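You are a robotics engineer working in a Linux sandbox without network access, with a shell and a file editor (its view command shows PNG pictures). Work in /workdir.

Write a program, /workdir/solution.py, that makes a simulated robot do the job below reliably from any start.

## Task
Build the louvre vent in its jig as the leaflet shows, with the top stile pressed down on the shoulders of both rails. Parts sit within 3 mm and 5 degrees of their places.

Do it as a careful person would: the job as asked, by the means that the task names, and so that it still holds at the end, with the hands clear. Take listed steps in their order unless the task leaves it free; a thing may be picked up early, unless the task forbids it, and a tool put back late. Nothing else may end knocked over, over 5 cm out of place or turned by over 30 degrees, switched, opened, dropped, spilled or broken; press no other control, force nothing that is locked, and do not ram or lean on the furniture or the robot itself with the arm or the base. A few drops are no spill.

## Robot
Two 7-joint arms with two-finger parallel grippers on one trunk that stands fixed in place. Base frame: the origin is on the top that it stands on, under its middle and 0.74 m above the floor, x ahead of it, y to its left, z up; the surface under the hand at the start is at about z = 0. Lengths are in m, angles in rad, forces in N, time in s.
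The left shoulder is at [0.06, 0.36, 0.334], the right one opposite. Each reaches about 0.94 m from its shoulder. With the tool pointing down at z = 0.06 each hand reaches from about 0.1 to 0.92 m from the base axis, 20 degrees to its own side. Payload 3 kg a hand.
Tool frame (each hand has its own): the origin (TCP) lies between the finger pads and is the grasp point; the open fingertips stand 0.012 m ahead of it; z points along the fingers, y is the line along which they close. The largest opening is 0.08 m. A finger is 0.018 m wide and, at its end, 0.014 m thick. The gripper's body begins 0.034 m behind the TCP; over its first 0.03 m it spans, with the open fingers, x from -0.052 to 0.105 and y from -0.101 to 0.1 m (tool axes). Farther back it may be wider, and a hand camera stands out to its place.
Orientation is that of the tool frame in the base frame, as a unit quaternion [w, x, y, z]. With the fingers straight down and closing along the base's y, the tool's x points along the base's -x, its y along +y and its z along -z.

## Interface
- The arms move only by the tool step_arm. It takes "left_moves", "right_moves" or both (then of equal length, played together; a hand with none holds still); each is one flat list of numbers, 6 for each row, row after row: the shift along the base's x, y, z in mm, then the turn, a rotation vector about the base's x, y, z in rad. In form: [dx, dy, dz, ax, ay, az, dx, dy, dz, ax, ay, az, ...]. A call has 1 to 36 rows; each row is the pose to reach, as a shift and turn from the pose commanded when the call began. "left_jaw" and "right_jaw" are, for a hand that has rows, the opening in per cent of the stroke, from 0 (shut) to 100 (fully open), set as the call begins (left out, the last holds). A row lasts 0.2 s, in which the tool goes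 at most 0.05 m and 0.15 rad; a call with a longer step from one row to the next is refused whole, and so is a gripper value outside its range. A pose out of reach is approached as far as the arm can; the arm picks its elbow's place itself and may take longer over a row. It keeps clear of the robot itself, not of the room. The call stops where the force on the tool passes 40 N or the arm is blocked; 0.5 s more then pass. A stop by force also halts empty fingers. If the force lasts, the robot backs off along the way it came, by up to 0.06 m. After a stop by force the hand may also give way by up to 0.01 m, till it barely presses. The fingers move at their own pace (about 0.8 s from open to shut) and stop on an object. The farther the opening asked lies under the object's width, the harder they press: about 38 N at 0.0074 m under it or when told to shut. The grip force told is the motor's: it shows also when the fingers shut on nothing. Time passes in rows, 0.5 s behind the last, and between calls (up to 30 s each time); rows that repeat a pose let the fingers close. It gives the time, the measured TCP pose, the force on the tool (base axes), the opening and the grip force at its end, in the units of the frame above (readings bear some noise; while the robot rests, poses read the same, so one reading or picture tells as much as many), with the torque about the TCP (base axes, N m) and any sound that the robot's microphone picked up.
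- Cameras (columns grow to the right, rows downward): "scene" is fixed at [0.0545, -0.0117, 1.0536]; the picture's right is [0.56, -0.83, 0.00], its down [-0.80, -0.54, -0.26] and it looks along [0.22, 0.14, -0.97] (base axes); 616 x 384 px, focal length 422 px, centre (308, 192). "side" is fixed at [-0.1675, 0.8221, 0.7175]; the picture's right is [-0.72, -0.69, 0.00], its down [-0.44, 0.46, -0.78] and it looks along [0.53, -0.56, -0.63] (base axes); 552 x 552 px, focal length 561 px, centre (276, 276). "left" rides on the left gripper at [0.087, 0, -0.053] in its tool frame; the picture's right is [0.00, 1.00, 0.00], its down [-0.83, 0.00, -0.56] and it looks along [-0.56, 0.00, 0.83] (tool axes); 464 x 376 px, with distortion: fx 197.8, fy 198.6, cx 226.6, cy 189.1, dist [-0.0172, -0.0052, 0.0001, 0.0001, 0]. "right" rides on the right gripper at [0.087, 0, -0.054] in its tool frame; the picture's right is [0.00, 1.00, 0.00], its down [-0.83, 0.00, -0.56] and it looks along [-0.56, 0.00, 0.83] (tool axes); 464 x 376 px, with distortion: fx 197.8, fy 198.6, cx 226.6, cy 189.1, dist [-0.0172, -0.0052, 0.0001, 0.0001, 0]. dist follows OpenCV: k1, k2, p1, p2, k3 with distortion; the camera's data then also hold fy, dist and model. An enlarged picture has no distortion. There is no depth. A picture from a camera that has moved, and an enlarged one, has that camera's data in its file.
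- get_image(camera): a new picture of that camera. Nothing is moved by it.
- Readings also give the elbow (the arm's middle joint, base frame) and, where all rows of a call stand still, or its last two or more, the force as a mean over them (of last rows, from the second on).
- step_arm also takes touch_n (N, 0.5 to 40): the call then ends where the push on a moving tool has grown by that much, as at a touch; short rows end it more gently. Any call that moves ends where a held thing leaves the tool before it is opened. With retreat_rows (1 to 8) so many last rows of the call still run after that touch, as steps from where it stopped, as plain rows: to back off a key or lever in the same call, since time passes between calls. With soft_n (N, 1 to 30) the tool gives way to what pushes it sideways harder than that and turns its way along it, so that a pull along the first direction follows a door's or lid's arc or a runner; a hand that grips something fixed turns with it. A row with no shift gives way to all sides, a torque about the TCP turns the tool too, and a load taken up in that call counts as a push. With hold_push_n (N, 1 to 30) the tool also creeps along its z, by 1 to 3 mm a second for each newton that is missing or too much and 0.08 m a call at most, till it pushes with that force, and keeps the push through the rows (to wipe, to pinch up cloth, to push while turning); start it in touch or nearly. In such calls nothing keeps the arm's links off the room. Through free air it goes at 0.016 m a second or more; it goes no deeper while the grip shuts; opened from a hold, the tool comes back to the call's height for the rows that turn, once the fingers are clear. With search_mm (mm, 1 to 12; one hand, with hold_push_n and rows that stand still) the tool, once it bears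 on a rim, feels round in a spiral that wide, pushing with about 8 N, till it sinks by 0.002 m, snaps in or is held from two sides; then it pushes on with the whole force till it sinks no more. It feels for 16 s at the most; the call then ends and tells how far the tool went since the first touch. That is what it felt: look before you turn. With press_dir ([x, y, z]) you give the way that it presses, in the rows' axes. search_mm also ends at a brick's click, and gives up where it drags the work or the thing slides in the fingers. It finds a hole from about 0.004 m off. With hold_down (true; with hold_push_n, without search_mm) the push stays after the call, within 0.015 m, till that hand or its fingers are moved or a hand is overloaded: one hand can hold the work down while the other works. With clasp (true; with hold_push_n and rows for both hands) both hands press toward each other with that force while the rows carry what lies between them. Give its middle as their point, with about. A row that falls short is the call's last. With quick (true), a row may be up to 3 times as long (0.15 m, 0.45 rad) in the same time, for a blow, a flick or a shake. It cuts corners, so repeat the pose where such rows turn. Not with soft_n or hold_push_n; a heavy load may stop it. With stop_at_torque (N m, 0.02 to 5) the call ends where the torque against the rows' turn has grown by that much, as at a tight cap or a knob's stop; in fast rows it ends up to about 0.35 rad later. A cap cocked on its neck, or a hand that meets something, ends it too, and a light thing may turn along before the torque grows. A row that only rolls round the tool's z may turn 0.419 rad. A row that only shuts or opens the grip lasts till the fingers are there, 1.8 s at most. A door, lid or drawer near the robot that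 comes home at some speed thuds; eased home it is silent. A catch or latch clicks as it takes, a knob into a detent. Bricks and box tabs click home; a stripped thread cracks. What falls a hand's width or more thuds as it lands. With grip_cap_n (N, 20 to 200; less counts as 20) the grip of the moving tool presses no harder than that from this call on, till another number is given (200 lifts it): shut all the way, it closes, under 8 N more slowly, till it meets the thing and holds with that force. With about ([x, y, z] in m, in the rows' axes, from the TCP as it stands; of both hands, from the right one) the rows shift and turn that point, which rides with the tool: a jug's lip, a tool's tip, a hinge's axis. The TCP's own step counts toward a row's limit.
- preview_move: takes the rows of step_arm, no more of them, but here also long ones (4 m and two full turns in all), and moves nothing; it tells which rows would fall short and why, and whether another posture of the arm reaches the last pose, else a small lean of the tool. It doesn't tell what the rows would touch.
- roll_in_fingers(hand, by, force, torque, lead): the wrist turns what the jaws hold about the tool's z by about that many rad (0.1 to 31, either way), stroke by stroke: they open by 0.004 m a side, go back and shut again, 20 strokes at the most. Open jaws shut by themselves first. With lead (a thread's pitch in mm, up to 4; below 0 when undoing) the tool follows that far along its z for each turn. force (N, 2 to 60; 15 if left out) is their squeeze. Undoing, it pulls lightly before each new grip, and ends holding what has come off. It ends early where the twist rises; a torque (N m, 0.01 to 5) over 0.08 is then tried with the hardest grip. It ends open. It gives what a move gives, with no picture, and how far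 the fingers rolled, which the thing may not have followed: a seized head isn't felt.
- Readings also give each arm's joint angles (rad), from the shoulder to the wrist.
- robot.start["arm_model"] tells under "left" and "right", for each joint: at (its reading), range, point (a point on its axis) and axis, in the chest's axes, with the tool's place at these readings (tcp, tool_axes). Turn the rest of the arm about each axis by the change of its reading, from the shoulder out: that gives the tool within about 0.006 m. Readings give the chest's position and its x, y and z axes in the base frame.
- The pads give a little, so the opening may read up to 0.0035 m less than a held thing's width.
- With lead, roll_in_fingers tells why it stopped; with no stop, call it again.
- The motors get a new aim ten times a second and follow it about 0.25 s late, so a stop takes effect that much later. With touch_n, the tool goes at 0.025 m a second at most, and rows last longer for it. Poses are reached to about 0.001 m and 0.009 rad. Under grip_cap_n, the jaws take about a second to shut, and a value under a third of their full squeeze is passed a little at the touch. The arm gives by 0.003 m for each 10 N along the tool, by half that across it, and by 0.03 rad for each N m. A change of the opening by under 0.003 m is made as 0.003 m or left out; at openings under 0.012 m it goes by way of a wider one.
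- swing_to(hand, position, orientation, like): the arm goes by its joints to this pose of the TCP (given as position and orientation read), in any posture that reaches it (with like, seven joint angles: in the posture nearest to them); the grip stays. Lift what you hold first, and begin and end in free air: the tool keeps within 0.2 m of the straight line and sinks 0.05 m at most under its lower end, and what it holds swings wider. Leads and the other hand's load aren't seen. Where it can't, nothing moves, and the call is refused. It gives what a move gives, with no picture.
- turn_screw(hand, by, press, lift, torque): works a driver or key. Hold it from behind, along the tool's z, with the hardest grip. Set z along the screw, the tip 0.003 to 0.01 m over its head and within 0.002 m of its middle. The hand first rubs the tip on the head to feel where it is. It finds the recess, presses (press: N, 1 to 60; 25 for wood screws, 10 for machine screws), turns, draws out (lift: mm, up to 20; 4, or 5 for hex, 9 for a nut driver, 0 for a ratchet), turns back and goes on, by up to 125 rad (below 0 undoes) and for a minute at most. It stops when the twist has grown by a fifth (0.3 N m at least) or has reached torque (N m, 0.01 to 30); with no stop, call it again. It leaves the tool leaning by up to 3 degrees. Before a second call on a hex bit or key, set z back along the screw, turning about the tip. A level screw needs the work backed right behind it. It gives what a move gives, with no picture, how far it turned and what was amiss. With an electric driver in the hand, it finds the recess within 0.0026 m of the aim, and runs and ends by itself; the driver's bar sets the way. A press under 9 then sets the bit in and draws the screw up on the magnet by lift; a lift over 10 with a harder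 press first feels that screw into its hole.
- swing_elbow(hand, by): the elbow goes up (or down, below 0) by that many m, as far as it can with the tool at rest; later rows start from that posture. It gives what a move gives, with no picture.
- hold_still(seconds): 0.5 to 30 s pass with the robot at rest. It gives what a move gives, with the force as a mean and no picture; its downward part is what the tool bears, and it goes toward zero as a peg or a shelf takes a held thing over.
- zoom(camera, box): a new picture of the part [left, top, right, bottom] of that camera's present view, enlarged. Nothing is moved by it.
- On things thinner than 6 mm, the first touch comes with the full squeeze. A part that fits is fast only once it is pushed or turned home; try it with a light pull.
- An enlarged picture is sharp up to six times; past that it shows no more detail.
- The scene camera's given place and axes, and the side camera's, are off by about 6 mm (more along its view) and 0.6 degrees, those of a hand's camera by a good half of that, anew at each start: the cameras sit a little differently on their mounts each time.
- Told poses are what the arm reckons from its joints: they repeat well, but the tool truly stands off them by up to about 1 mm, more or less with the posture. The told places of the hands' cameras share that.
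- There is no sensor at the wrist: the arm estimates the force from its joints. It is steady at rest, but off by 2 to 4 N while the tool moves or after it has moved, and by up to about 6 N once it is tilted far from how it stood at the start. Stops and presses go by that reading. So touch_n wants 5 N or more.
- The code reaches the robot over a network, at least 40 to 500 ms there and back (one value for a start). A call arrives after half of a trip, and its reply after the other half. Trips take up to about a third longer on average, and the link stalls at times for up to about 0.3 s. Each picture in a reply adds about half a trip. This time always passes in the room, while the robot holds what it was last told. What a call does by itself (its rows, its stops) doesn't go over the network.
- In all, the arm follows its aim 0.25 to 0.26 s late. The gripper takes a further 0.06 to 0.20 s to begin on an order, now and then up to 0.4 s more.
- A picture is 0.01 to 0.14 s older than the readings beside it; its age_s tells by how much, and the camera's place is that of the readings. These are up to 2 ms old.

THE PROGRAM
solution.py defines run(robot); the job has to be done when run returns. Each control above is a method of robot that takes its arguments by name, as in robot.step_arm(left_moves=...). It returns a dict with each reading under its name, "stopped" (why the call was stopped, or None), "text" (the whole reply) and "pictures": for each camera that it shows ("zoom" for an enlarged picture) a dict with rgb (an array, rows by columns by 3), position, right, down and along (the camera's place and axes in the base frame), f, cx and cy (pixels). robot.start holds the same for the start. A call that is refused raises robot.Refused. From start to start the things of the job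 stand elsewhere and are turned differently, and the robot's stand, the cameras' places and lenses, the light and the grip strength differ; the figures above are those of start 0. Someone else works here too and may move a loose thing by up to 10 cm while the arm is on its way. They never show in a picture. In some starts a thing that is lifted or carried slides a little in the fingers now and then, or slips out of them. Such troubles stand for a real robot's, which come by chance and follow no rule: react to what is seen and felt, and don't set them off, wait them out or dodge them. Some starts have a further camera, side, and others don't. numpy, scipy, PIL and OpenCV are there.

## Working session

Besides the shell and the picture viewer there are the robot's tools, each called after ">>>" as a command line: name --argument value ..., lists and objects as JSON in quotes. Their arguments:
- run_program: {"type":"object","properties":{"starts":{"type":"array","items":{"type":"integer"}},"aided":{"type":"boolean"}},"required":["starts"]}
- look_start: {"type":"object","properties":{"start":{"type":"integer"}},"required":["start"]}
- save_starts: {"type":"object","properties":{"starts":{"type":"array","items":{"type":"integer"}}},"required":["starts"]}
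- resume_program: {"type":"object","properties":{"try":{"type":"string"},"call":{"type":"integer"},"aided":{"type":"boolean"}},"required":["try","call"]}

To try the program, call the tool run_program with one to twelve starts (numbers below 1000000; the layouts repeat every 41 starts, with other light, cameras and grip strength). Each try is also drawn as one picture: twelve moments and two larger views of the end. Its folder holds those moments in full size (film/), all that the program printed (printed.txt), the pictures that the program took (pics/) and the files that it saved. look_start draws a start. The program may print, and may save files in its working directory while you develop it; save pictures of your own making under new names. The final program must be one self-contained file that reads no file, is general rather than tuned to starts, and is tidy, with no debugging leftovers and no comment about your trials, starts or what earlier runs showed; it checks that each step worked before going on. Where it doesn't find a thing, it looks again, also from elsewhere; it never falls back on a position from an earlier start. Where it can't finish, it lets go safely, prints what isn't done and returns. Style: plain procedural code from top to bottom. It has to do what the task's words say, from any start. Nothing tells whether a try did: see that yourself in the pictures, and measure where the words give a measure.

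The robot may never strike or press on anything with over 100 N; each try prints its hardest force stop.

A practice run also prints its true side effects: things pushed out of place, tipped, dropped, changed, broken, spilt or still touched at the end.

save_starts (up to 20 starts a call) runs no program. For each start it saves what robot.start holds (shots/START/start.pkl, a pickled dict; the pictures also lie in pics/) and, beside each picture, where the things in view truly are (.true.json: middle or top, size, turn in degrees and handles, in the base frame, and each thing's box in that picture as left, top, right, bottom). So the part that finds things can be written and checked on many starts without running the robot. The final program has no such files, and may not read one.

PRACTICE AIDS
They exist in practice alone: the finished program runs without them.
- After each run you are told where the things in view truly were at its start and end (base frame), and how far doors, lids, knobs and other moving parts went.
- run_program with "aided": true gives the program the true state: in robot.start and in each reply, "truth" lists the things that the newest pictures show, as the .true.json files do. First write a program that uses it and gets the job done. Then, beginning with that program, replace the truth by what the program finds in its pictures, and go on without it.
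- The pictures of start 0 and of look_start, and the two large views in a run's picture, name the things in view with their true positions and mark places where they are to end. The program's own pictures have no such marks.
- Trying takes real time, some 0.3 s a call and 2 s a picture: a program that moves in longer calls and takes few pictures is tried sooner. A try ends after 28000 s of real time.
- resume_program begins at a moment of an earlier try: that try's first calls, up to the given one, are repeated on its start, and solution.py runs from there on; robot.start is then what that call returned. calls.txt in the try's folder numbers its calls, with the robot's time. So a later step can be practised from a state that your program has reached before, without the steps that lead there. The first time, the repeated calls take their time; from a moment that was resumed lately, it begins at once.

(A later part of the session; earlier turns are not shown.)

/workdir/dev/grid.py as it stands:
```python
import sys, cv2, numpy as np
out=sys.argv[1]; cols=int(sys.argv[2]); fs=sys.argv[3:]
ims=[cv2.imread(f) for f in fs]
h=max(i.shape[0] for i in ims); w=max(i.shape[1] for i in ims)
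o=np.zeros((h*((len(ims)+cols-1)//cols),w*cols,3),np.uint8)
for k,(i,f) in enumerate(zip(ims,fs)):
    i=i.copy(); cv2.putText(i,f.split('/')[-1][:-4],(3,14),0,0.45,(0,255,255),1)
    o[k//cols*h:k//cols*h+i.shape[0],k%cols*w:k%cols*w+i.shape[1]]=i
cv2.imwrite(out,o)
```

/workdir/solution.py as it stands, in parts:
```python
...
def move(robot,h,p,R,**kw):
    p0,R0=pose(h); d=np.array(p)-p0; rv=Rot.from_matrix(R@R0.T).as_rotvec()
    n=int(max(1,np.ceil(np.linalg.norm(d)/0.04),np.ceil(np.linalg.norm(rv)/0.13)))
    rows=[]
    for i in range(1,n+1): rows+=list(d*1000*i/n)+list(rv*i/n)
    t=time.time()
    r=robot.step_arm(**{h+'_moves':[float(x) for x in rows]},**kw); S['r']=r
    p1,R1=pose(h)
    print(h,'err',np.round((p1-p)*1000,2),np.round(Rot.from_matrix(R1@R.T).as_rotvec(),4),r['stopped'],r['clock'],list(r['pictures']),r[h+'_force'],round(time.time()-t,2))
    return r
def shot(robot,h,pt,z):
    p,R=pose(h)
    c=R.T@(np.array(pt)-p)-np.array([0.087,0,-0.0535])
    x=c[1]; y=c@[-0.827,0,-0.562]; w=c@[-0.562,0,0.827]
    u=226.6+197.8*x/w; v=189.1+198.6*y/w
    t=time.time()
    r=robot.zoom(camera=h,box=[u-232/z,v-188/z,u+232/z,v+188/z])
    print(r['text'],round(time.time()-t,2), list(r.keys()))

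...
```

>>> run_program --starts '[0]'

```text
start 0: the program crashed; ended at 2 s after 2 calls; force stops 0; side effects: none; picture: runs/005_start0/film.png
truly, at the start (base frame, m): slotted stile middle [0.434, 0.126, 0.012], turned -99.0 degrees; slotted stile middle [0.51, 0.138, 0.012], turned -88.0 degrees; vent rail middle [0.287, 0.608, 0.017], turned -73.0 degrees; vent rail middle [0.278, 0.421, 0.017], turned -173.0 degrees; louvre slat middle [0.368, -0.096, 0.085], turned 0.0 degrees; louvre slat middle [0.368, -0.148, 0.085], turned 0.0 degrees; louvre slat middle [0.368, -0.204, 0.085], turned 0.0 degrees; louvre slat middle [0.452, -0.1, 0.085], turned 0.0 degrees; louvre slat middle [0.452, -0.148, 0.085], turned 0.0 degrees; louvre slat middle [0.452, -0.2, 0.085], turned 0.0 degrees; leaflet middle [0.661, 0.119, 0.133], turned -93.0 degrees
truly, at the end (base frame, m): slotted stile middle [0.434, 0.126, 0.012], turned -99.0 degrees; slotted stile middle [0.51, 0.138, 0.012], turned -88.0 degrees; vent rail middle [0.287, 0.608, 0.017], turned -73.0 degrees; vent rail middle [0.278, 0.421, 0.017], turned -173.0 degrees; louvre slat middle [0.368, -0.096, 0.085], turned 0.0 degrees; louvre slat middle [0.368, -0.148, 0.085], turned 0.0 degrees; louvre slat middle [0.368, -0.204, 0.085], turned 0.0 degrees; louvre slat middle [0.452, -0.1, 0.085], turned 0.0 degrees; louvre slat middle [0.452, -0.148, 0.085], turned 0.0 degrees; louvre slat middle [0.452, -0.2, 0.085], turned 0.0 degrees; leaflet middle [0.661, 0.119, 0.133], turned -93.0 degrees
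left err [-0.49 -0.2  -0.63] [-0.0032  0.0017  0.0031] None 2.0 [] [-0.2, 0.1, -0.4] 2.31
Traceback (most recent call last):
  File "solution.py", line 35, in run
    view(robot,'left',[0.278,0.421,0.02],0,34.2,0.2,[1,2.4])
    ~~~~^^^^^^^^^^^^^^^^^^^^^^^^^^^^^^^^^^^^^^^^^^^^^^^^^^^^
  File "solution.py", line 32, in view
    for z in zs: shot(robot,h,pt,z)
                 ~~~~^^^^^^^^^^^^^^
  File "solution.py", line 25, in shot
    r=robot.zoom(camera=h,box=[u-232/z,v-188/z,u+232/z,v+188/z])
Refused: -4.734370623634334 is not a number from 0 to 464
```

View /workdir/view/m1.png

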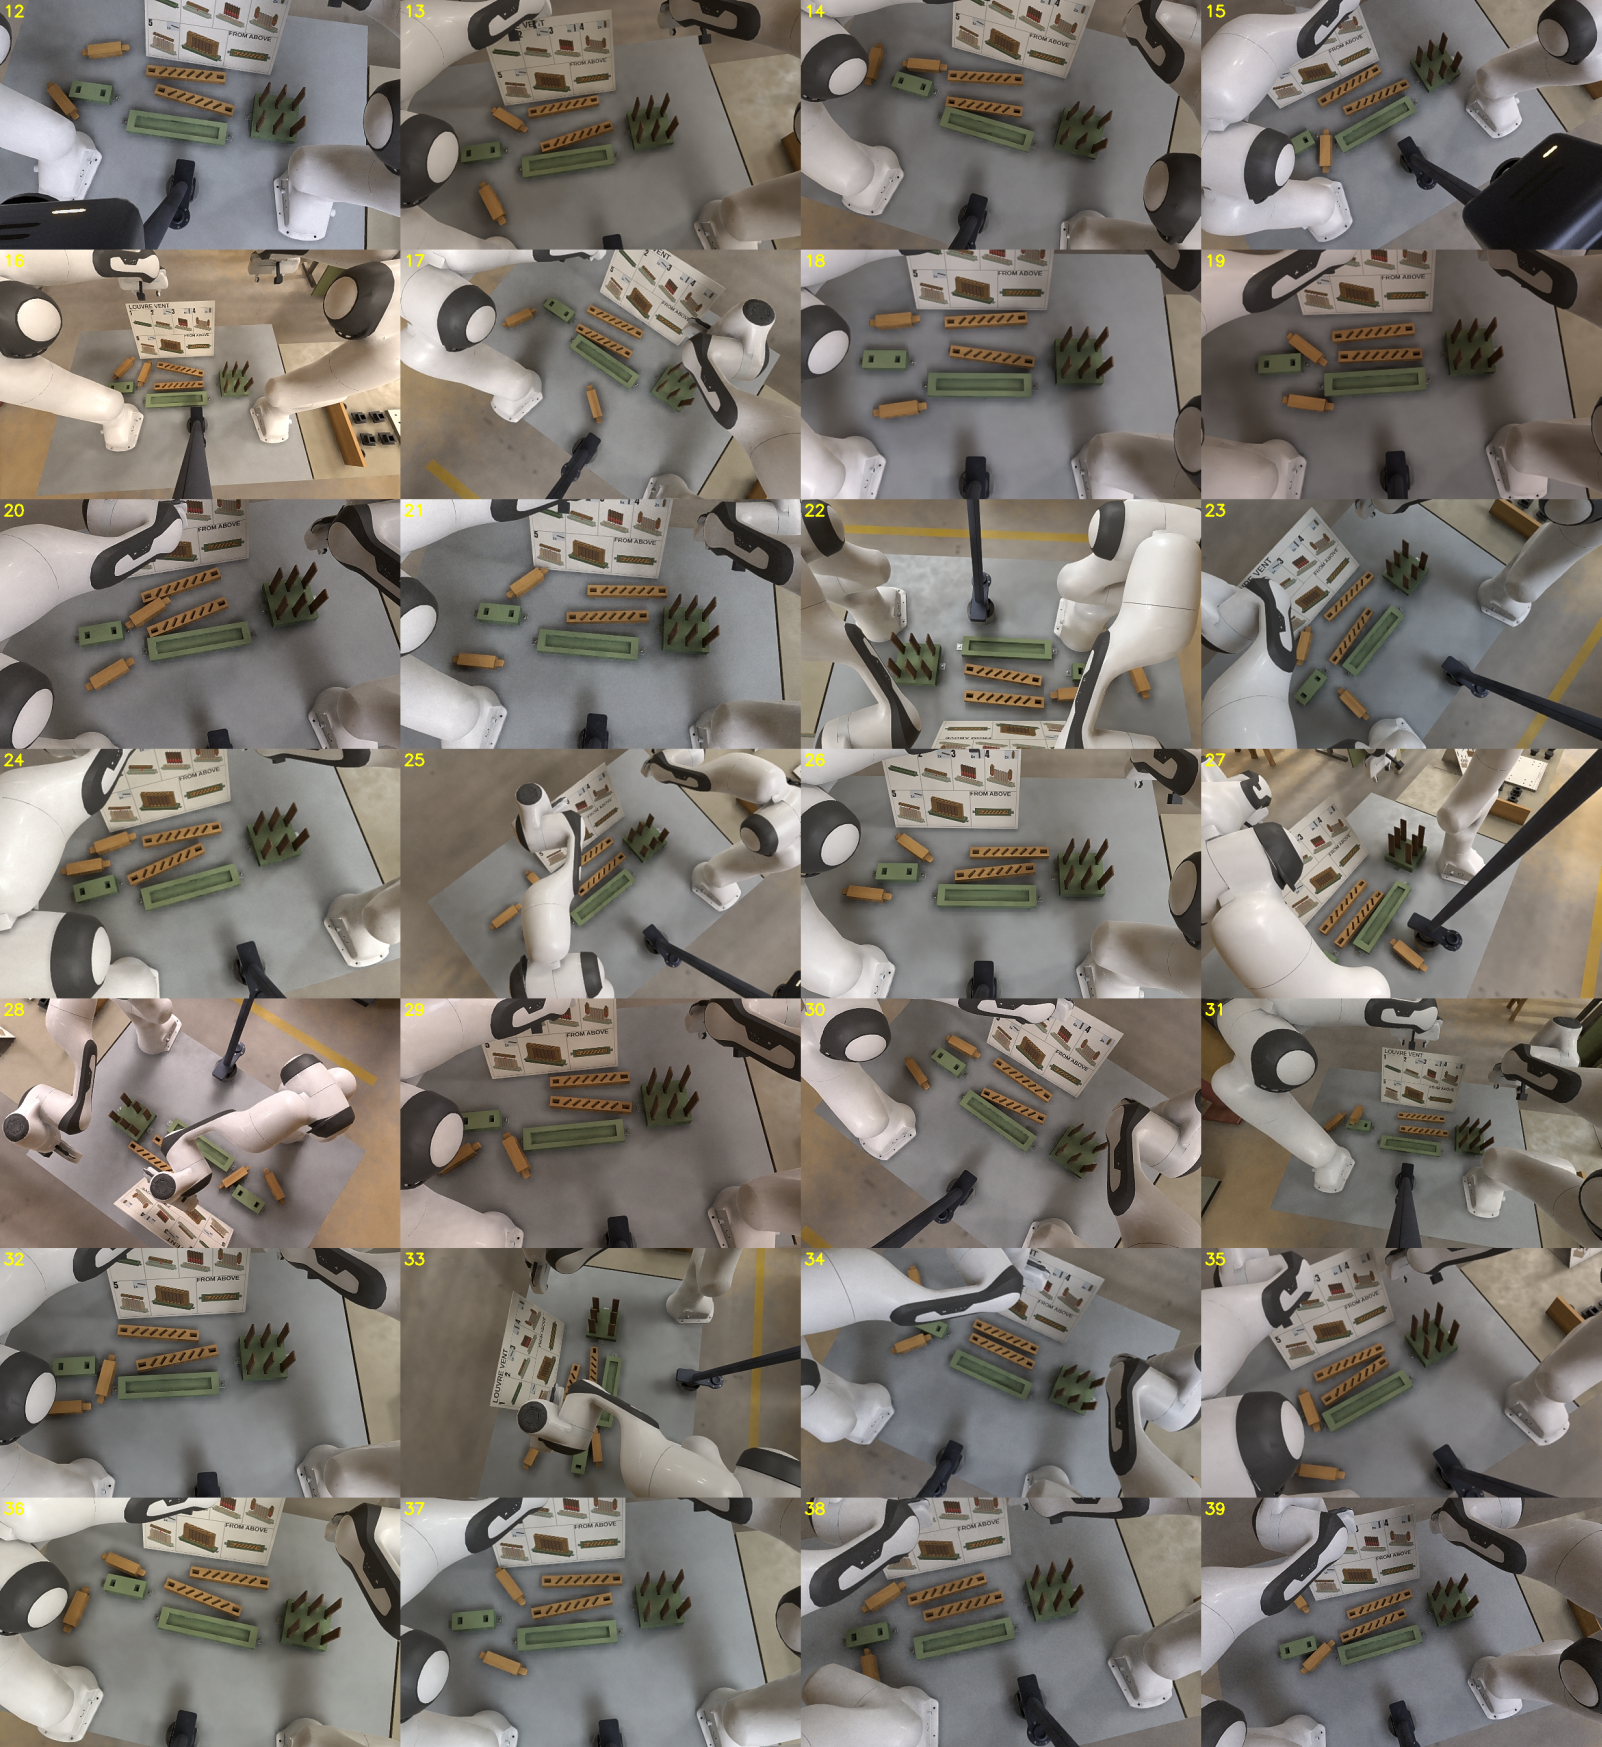

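```bash
cd /workdir; python3 - <<'E'
s=open('solution.py').read()
s=s.replace("    t=time.time()\n    r=robot.zoom","    u=float(np.clip(u,232/z,464-232/z)); v=float(np.clip(v,188/z,376-188/z))\n    t=time.time()\n    r=robot.zoom").replace("print(r['text'],round(time.time()-t,2), list(r.keys()))","")
open('solution.py','w').write(s)
E
```

```text
(no output)
```

>>> run_program --starts '[0]' --aided true

```text
start 0: the program ran to its end; ended at 68 s after 78 calls; force stops 0; side effects: none; picture: runs/006_start0/film.png
truly, at the start (base frame, m): slotted stile middle [0.434, 0.126, 0.012], turned -99.0 degrees; slotted stile middle [0.51, 0.138, 0.012], turned -88.0 degrees; vent rail middle [0.287, 0.608, 0.017], turned -73.0 degrees; vent rail middle [0.278, 0.421, 0.017], turned -173.0 degrees; louvre slat middle [0.368, -0.096, 0.085], turned 0.0 degrees; louvre slat middle [0.368, -0.148, 0.085], turned 0.0 degrees; louvre slat middle [0.368, -0.204, 0.085], turned 0.0 degrees; louvre slat middle [0.452, -0.1, 0.085], turned 0.0 degrees; louvre slat middle [0.452, -0.148, 0.085], turned 0.0 degrees; louvre slat middle [0.452, -0.2, 0.085], turned 0.0 degrees; leaflet middle [0.661, 0.119, 0.133], turned -93.0 degrees
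truly, at the end (base frame, m): slotted stile middle [0.434, 0.126, 0.012], turned -99.0 degrees; slotted stile middle [0.51, 0.138, 0.012], turned -88.0 degrees; vent rail middle [0.287, 0.608, 0.017], turned -73.0 degrees; vent rail middle [0.278, 0.421, 0.017], turned -173.0 degrees; louvre slat middle [0.368, -0.096, 0.085], turned 0.0 degrees; louvre slat middle [0.368, -0.148, 0.085], turned 0.0 degrees; louvre slat middle [0.368, -0.204, 0.085], turned 0.0 degrees; louvre slat middle [0.452, -0.1, 0.085], turned 0.0 degrees; louvre slat middle [0.452, -0.148, 0.085], turned 0.0 degrees; louvre slat middle [0.452, -0.2, 0.085], turned 0.0 degrees
-0.004 -0.004] None 38.9 [] [-0.9, 1.9, 1.1] 0.96
left err [0.2 0.7 0.6] [-0.004  0.004  0.006] None 39.8 [] [-0.9, 1.0, 0.5] 0.97
commanded small steps
0 [0.3502, 0.4527, 0.2506] [-0.002, -0.003, 1.0, -0.002] [-0.9, 1.1, 0.5]
0 [0.3502, 0.4527, 0.2506] [-0.002, -0.003, 1.0, -0.002] [-0.9, 1.1, 0.5]
0 [0.3509, 0.4517, 0.2504] [-0.003, -0.003, 1.0, -0.002] [-1.1, 1.2, 0.5]
0 [0.3509, 0.4518, 0.2504] [-0.002, -0.003, 1.0, -0.002] [-1.0, 1.3, 0.5]
0 [0.3519, 0.4525, 0.2506] [-0.003, -0.003, 1.0, -0.002] [-1.4, 1.2, 0.9]
0 [0.3519, 0.4525, 0.2506] [-0.002, -0.003, 1.0, -0.002] [-1.4, 1.2, 0.9]
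0 [0.3507, 0.452, 0.2504] [-0.002, -0.003, 1.0, -0.002] [-1.1, 1.2, 1.1]
0 [0.3508, 0.452, 0.2504] [-0.002, -0.003, 1.0, -0.002] [-1.1, 1.3, 1.1]
0 [0.3503, 0.4527, 0.2504] [-0.002, -0.003, 1.0, -0.002] [-1.0, 0.6, 1.5]
0 [0.3503, 0.4527, 0.2504] [-0.002, -0.003, 1.0, -0.002] [-1.1, 0.5, 1.5]
1 [0.3503, 0.4527, 0.2504] [-0.002, -0.003, 1.0, -0.002] [-1.1, 0.6, 1.7]
1 [0.3503, 0.4527, 0.2504] [-0.002, -0.003, 1.0, -0.002] [-1.1, 0.6, 1.5]
1 [0.3498, 0.4537, 0.2501] [-0.002, -0.003, 1.0, -0.002] [-0.9, 0.2, 1.9]
1 [0.3499, 0.4536, 0.2501] [-0.002, -0.003, 1.0, -0.002] [-0.8, 0.2, 1.9]
1 [0.3499, 0.4536, 0.2501] [-0.002, -0.003, 1.0, -0.002] [-0.9, 0.3, 1.9]
1 [0.3499, 0.4536, 0.2501] [-0.002, -0.003, 1.0, -0.002] [-0.8, 0.2, 1.9]
1 [0.3499, 0.4536, 0.2501] [-0.002, -0.003, 1.0, -0.002] [-0.8, 0.1, 1.9]
1 [0.3499, 0.4536, 0.2501] [-0.002, -0.003, 1.0, -0.002] [-0.9, 0.1, 1.9]
1 [0.3507, 0.4528, 0.2503] [-0.003, -0.003, 1.0, -0.002] [-0.7, 0.3, 2.0]
1 [0.3506, 0.4529, 0.2502] [-0.002, -0.003, 1.0, -0.002] [-0.7, 0.3, 2.1]
2 [0.3506, 0.4529, 0.2502] [-0.003, -0.003, 1.0, -0.002] [-0.9, 0.2, 2.1]
2 [0.3506, 0.4529, 0.2502] [-0.002, -0.003, 1.0, -0.002] [-0.7, 0.3, 2.0]
2 [0.3505, 0.4528, 0.2512] [-0.002, -0.003, 1.0, -0.002] [-0.9, 0.0, 1.3]
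2 [0.3504, 0.4528, 0.2511] [-0.002, -0.003, 1.0, -0.002] [-0.9, 0.0, 1.3]
2 [0.3504, 0.4528, 0.2511] [-0.002, -0.003, 1.0, -0.002] [-0.9, 0.0, 1.3]
2 [0.3504, 0.4528, 0.2511] [-0.002, -0.003, 1.0, -0.002] [-0.9, 0.0, 1.3]
2 [0.3504, 0.4528, 0.2511] [-0.002, -0.003, 1.0, -0.002] [-1.0, -0.2, 1.3]
2 [0.3504, 0.4528, 0.2511] [-0.002, -0.003, 1.0, -0.002] [-1.0, -0.1, 1.3]
2 [0.3504, 0.4525, 0.2501] [-0.003, -0.003, 1.0, -0.002] [-0.9, -0.1, 1.8]
2 [0.3505, 0.4526, 0.2502] [-0.002, -0.003, 1.0, -0.002] [-0.8, -0.2, 1.9]
189.3358299809467 252.72667225688917
429.48739402092633 103.71111447268211
-26.288885527317888 is not a number from 0 to 552
```

```bash
cd /workdir; head -28 runs/006_start0/printed.txt; python3 dev/grid.py view/g.png 4 $(ls runs/006_start0/pics/*.png | grep -v 000_ | head -20);  ls runs/006_start0/pics/*.png | tail -1
```

```text
left err [-0.09  0.   -0.03] [-0.0019  0.0017  0.0006] None 2.1 [] [-0.5, 0.3, 0.1] 2.29
left err [-0.28 -0.5  -0.13] [ 0.0055 -0.0006 -0.0024] None 4.1 [] [0.8, 0.9, 2.4] 1.36
left err [ 64.95   8.32 -34.83] [-0.0633  0.4927  0.0033] None 5.7 [] [1.1, 2.6, 0.2] 1.61
left err [ 11.6 -12.9 -15.8] [0.0955 0.1858 0.7094] None 8.9 [] [-0.4, 0.0, -0.3] 2.91
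right err [0.01 0.3  0.27] [ 0.0032 -0.0021 -0.0031] None 11.3 [] [-0.2, -3.1, -0.1] 1.98
right err [ 0.25 -0.3   0.21] [-0.0015 -0.0017 -0.0062] None 14.2 [] [0.2, 0.5, 0.5] 2.18
right err [-0.3   0.45 -0.29] [-0.0018 -0.0034  0.0068] None 18.2 [] [0.0, 1.4, 1.0] 2.43
left err [-0.6  0.9  0. ] [-0.002  0.002 -0.006] None 21.2 [] [0.0, 1.9, -0.7] 2.12
left err [ 0.7 -0.5 -0.3] [0.    0.002 0.004] None 23.2 [] [0.2, 1.8, 0.3] 1.65
left err [-0.1  0.3 -0.4] [ 0.004 -0.006  0.004] None 26.2 [] [0.0, 2.0, 1.1] 0.95
left err [-0.5 -0.5  0.7] [ 0.     0.    -0.006] None 27.1 [] [0.3, 1.8, 1.3] 0.84
left err [ 0.6 -0.2 -0.2] [-0.002  0.002  0.004] None 28.0 [] [-0.1, 1.4, 1.8] 0.88
left err [ 0.6 -0.2 -0.1] [0.    0.002 0.004] None 28.9 [] [-0.2, 1.4, 1.7] 0.87
left err [-0.8  0.3  0.2] [-0.002  0.    -0.006] None 29.8 [] [-0.3, 1.6, 2.0] 1.17
left err [ 0.2 -0.1 -0.1] [0.    0.002 0.004] None 30.7 [] [-0.4, 1.4, 2.3] 0.83
left err [-0.5 -0.1 -0.1] [ 0.004 -0.004 -0.004] None 31.6 [] [-0.3, 1.8, 1.7] 0.99
left err [-0.1  0.2 -0.2] [ 0.002 -0.004 -0.004] None 32.5 [] [-0.9, 1.9, 1.5] 0.98
left err [ 0.5 -0.4  0.7] [-0.002  0.004  0.006] None 33.4 [] [-0.7, 1.5, 1.3] 0.92
left err [ 0.8  0.1 -0.4] [-0.004  0.006 -0.004] None 34.3 [] [-1.1, 1.6, 1.1] 0.91
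left err [-0.7  0.2  0.2] [ 0.002 -0.004 -0.004] None 35.2 [] [-0.4, 2.2, 1.4] 1.19
left err [-0.6 -0.2  0.2] [ 0.002 -0.004  0.006] None 36.2 [] [-0.7, 2.2, 1.8] 0.99
left err [0.5 0.1 0.3] [-0.002  0.004  0.006] None 37.1 [] [-0.6, 2.3, 1.4] 0.9
left err [ 0.1 -0.2 -1.3] [ 0.002 -0.002 -0.004] None 38.0 [] [-0.7, 1.7, 1.8] 0.99
left err [-0.1  0.   0.5] [ 0.002 -0.004 -0.004] None 38.9 [] [-0.9, 1.9, 1.1] 0.96
left err [0.2 0.7 0.6] [-0.004  0.004  0.006] None 39.8 [] [-0.9, 1.0, 0.5] 0.97
commanded small steps
0 [0.3502, 0.4527, 0.2506] [-0.002, -0.003, 1.0, -0.002] [-0.9, 1.1, 0.5]
0 [0.3502, 0.4527, 0.2506] [-0.002, -0.003, 1.0, -0.002] [-0.9, 1.1, 0.5]
runs/006_start0/pics/089_zoom.png
```

View /workdir/view/g.png

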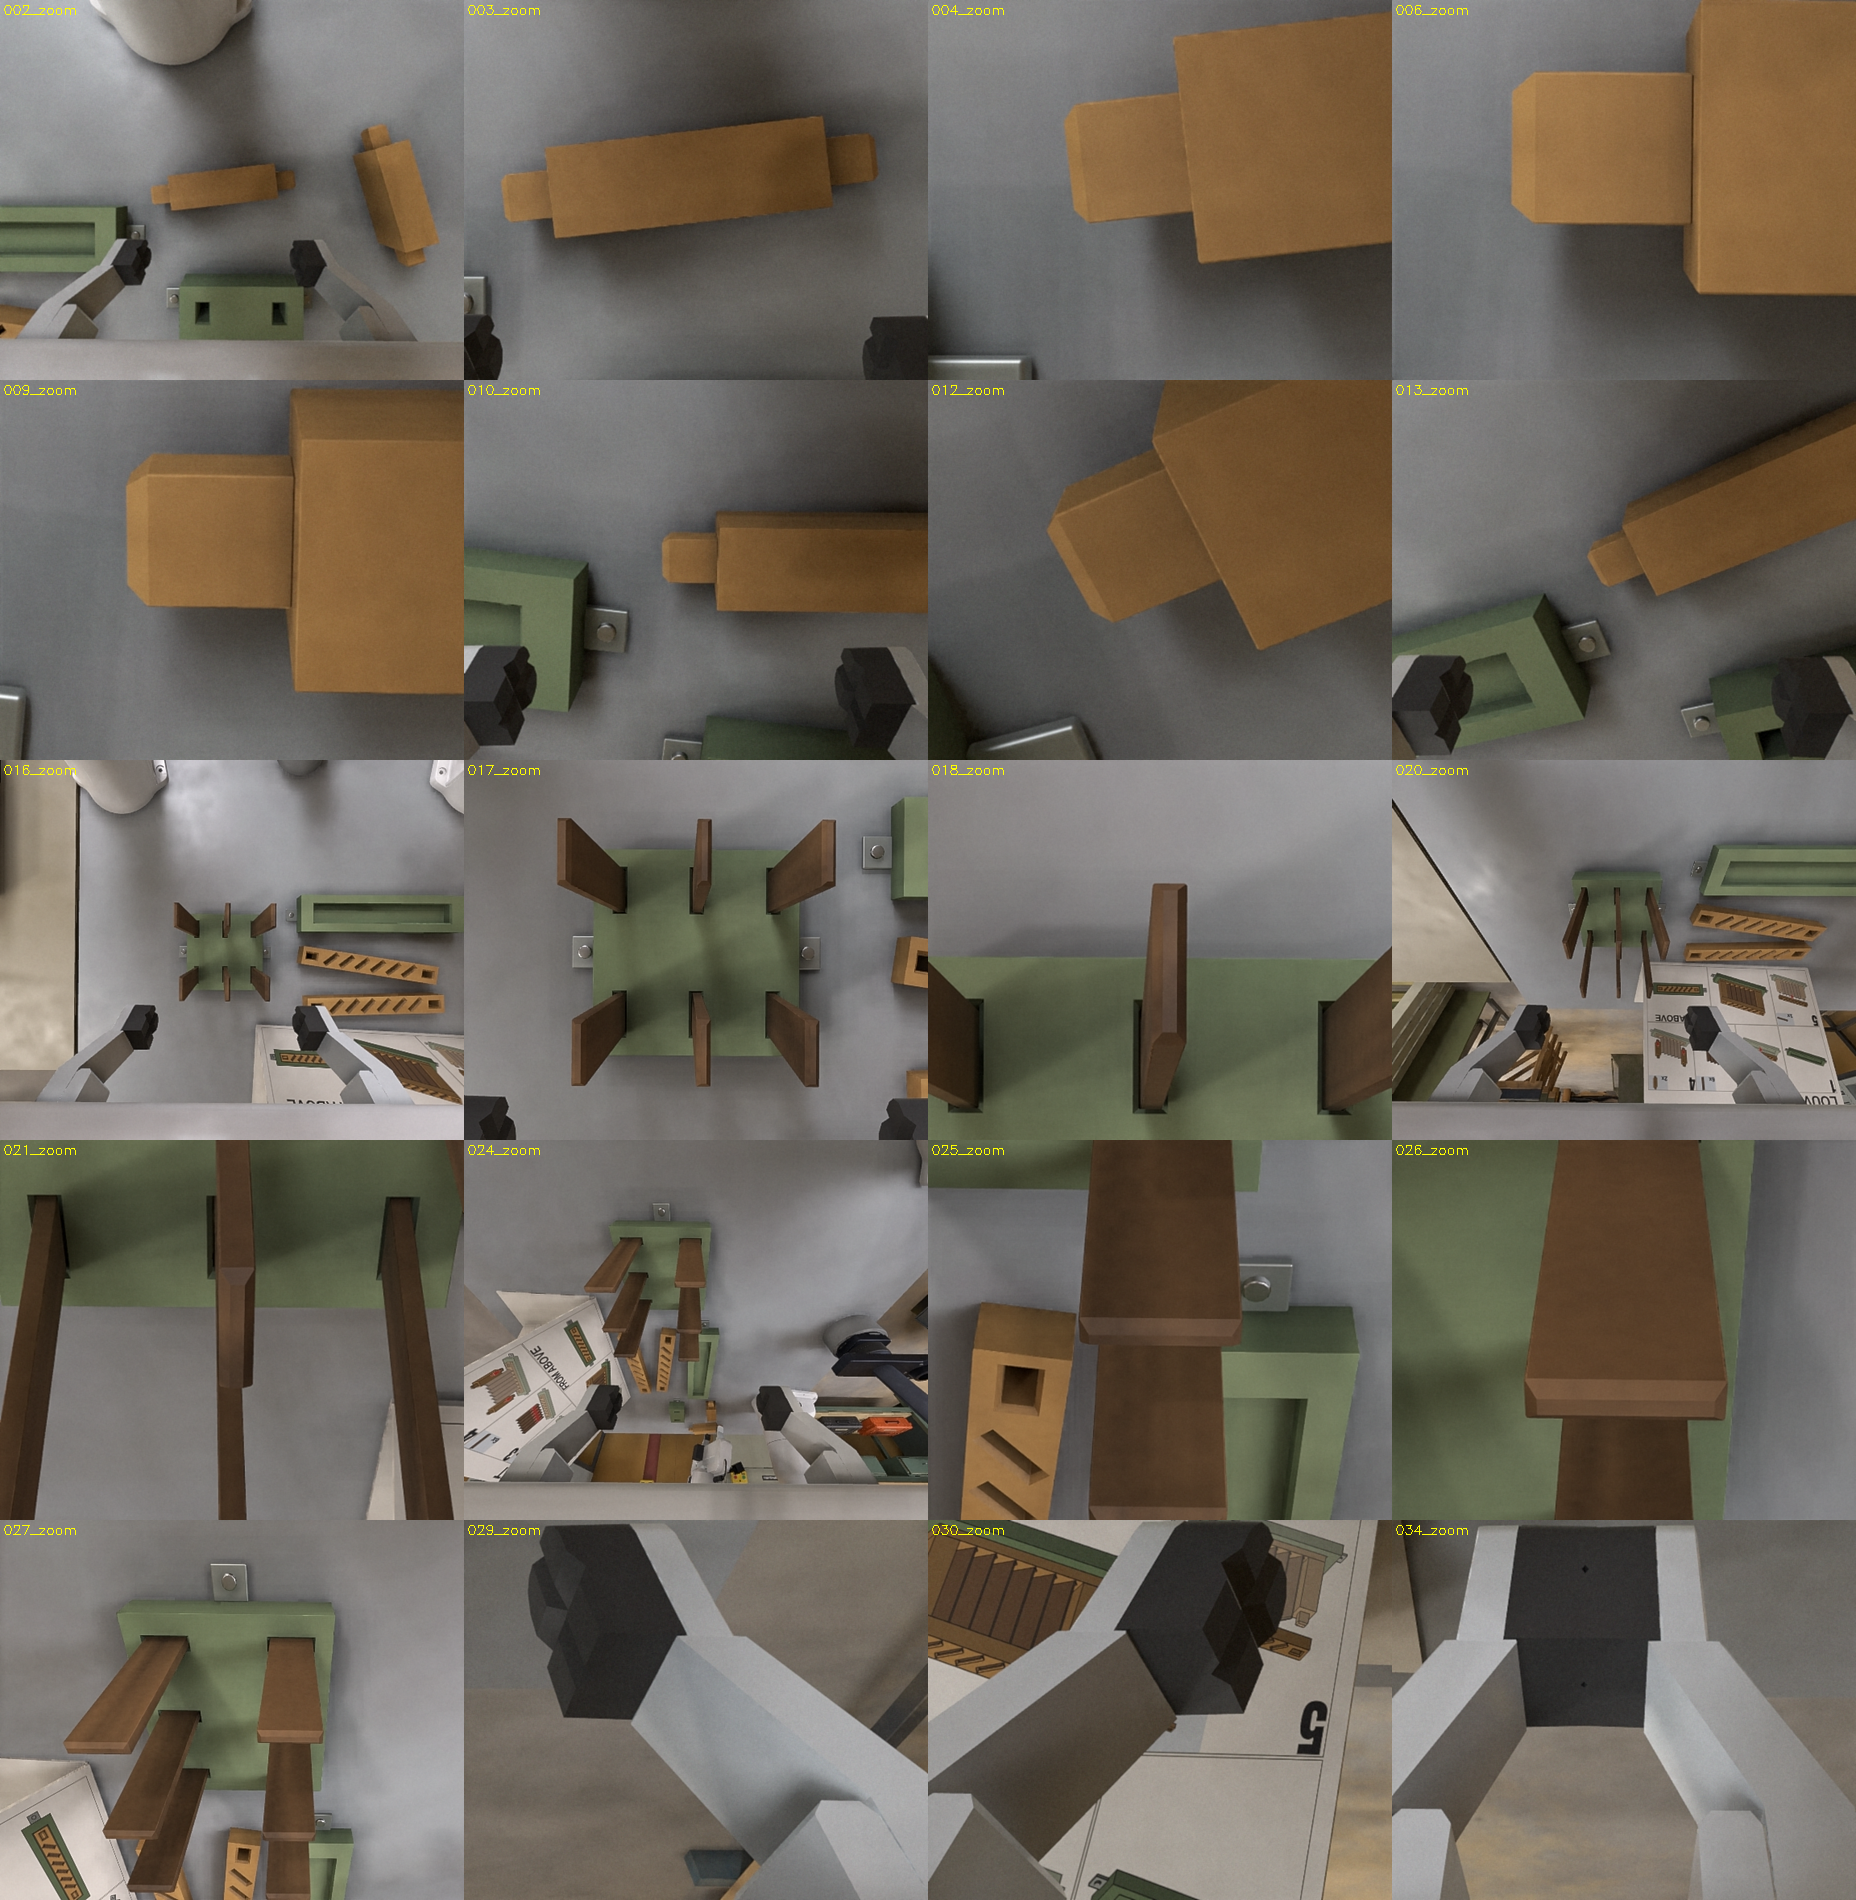

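```bash
cd /workdir; sed -i "s/if t\['name'\]==name:/if t['name']==name and 'box' in t:/" dev/col.py; python3 dev/col.py
```

```text
 0 | s  0.02 -0.04 102 [0.28 -0.44  88] [0.30 -0.41  32] [-0.10 -0.26] | l  0.01 -0.04 106 [0.26 -0.39 103] [              ] | r  0.03 -0.02 109 [0.27 -0.45 102] [0.33 -0.45  34]
 2 | s  0.07 -0.03 111 [0.27 -0.43 102] [0.36 -0.49  29] [-0.10 -0.29] | l  0.05 -0.01 109 [              ] [              ] | r  0.02 -0.02 104 [0.28 -0.47  95] [0.30 -0.38  42]
 4 | s -0.02 -0.05  96 [0.28 -0.45  84] [0.35 -0.52  25] [-0.10 -0.29] | l  0.05 -0.12  99 [              ] [              ] | r  0.07 -0.11 109 [0.28 -0.46  94] [0.28 -0.36  44]
 6 | s -0.04  0.01 100 [0.28 -0.44  87] [0.29 -0.37  29] [-0.11 -0.25] | l  0.05 -0.02 100 [0.25 -0.40  98] [              ] | r -0.01  0.00 102 [0.27 -0.45  98] [              ]
 8 | s -0.03  0.05  86 [0.27 -0.43  75] [0.28 -0.36  27] [-0.12 -0.25] | l  0.04 -0.01  97 [0.25 -0.40  90] [              ] | r  0.02  0.03 100 [              ] [              ]
10 | s  0.01 -0.01 127 [0.26 -0.42 117] [0.30 -0.39  37] [-0.10 -0.27] | l  0.01 -0.01 131 [              ] [              ] | r  0.07 -0.02 121 [0.27 -0.45  99] [0.27 -0.31  58]
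12 | s -0.02  0.03 121 [0.27 -0.45 103] [0.30 -0.36  35] [-0.10 -0.26] | l -0.01 -0.03 134 [              ] [              ] | r  0.01 -0.02 155 [              ] [              ]
14 | s  0.02 -0.02  97 [0.29 -0.46  86] [0.31 -0.40  29] [-0.10 -0.28] | l  0.06 -0.07 122 [0.33 -0.54  53] [              ] | r -0.01 -0.00 102 [              ] [              ]
16 | s  0.08 -0.12 136 [0.26 -0.42 109] [0.30 -0.42  41] [-0.11 -0.24] | l  0.07 -0.14 184 [              ] [              ] | r  0.07 -0.09 137 [              ] [              ]
18 | s  0.02  0.00 106 [0.28 -0.45  89] [0.31 -0.40  29] [-0.10 -0.26] | l -0.02  0.01  92 [              ] [              ] | r  0.03 -0.00 107 [0.28 -0.45  96] [              ]
20 | s  0.03 -0.02 103 [0.28 -0.45  93] [0.37 -0.50  23] [-0.10 -0.27] | l  0.01 -0.02 123 [0.27 -0.42 111] [              ] | r  0.04 -0.04  91 [0.29 -0.46  80] [0.28 -0.36  41]
22 | s  0.03 -0.06 123 [0.23 -0.38 118] [0.29 -0.38  37] [-0.12 -0.24] | l  0.08 -0.11 128 [              ] [              ] | r  0.06 -0.08 135 [              ] [              ]
24 | s  0.00 -0.04 125 [0.28 -0.46 107] [0.31 -0.42  36] [-0.10 -0.28] | l  0.01 -0.04 120 [0.24 -0.40 115] [              ] | r  0.03 -0.05 124 [0.28 -0.48 117] [              ]
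26 | s  0.01 -0.04 120 [0.27 -0.45  95] [0.31 -0.40  34] [-0.10 -0.26] | l -0.00 -0.03 137 [0.35 -0.63  52] [              ] | r  0.00 -0.02 159 [0.28 -0.46 127] [              ]
28 | s  0.08 -0.01 135 [0.24 -0.39 117] [0.33 -0.42  37] [-0.10 -0.28] | l  0.05 -0.03 134 [0.24 -0.40 132] [              ] | r  0.03  0.01 141 [0.26 -0.47 122] [              ]
30 | s  0.05 -0.04 104 [0.27 -0.41 100] [0.31 -0.40  32] [-0.10 -0.25] | l  0.09 -0.05  99 [              ] [              ] | r  0.01 -0.01 116 [0.28 -0.44 106] [0.29 -0.36  45]
32 | s -0.00 -0.02 111 [0.28 -0.44  94] [0.29 -0.40  33] [-0.10 -0.27] | l -0.03 -0.01 106 [              ] [              ] | r -0.03 -0.01  89 [0.29 -0.48  84] [              ]
34 | s -0.02  0.02 105 [0.28 -0.43  96] [0.29 -0.39  29] [-0.10 -0.27] | l  0.00 -0.03 121 [0.27 -0.41 117] [              ] | r -0.03 -0.04 117 [0.28 -0.44 106] [0.27 -0.33  56]
36 | s  0.00 -0.06 124 [0.27 -0.45 113] [0.30 -0.40  36] [-0.09 -0.27] | l  0.02 -0.06 128 [              ] [              ] | r  0.00 -0.05 138 [0.26 -0.44 132] [0.24 -0.30  60]
38 | s  0.00 -0.01 102 [0.28 -0.44  87] [0.31 -0.38  30] [-0.11 -0.25] | l  0.01 -0.03 104 [0.26 -0.41  99] [              ] | r -0.01 -0.00 121 [0.28 -0.45 105] [              ]
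```

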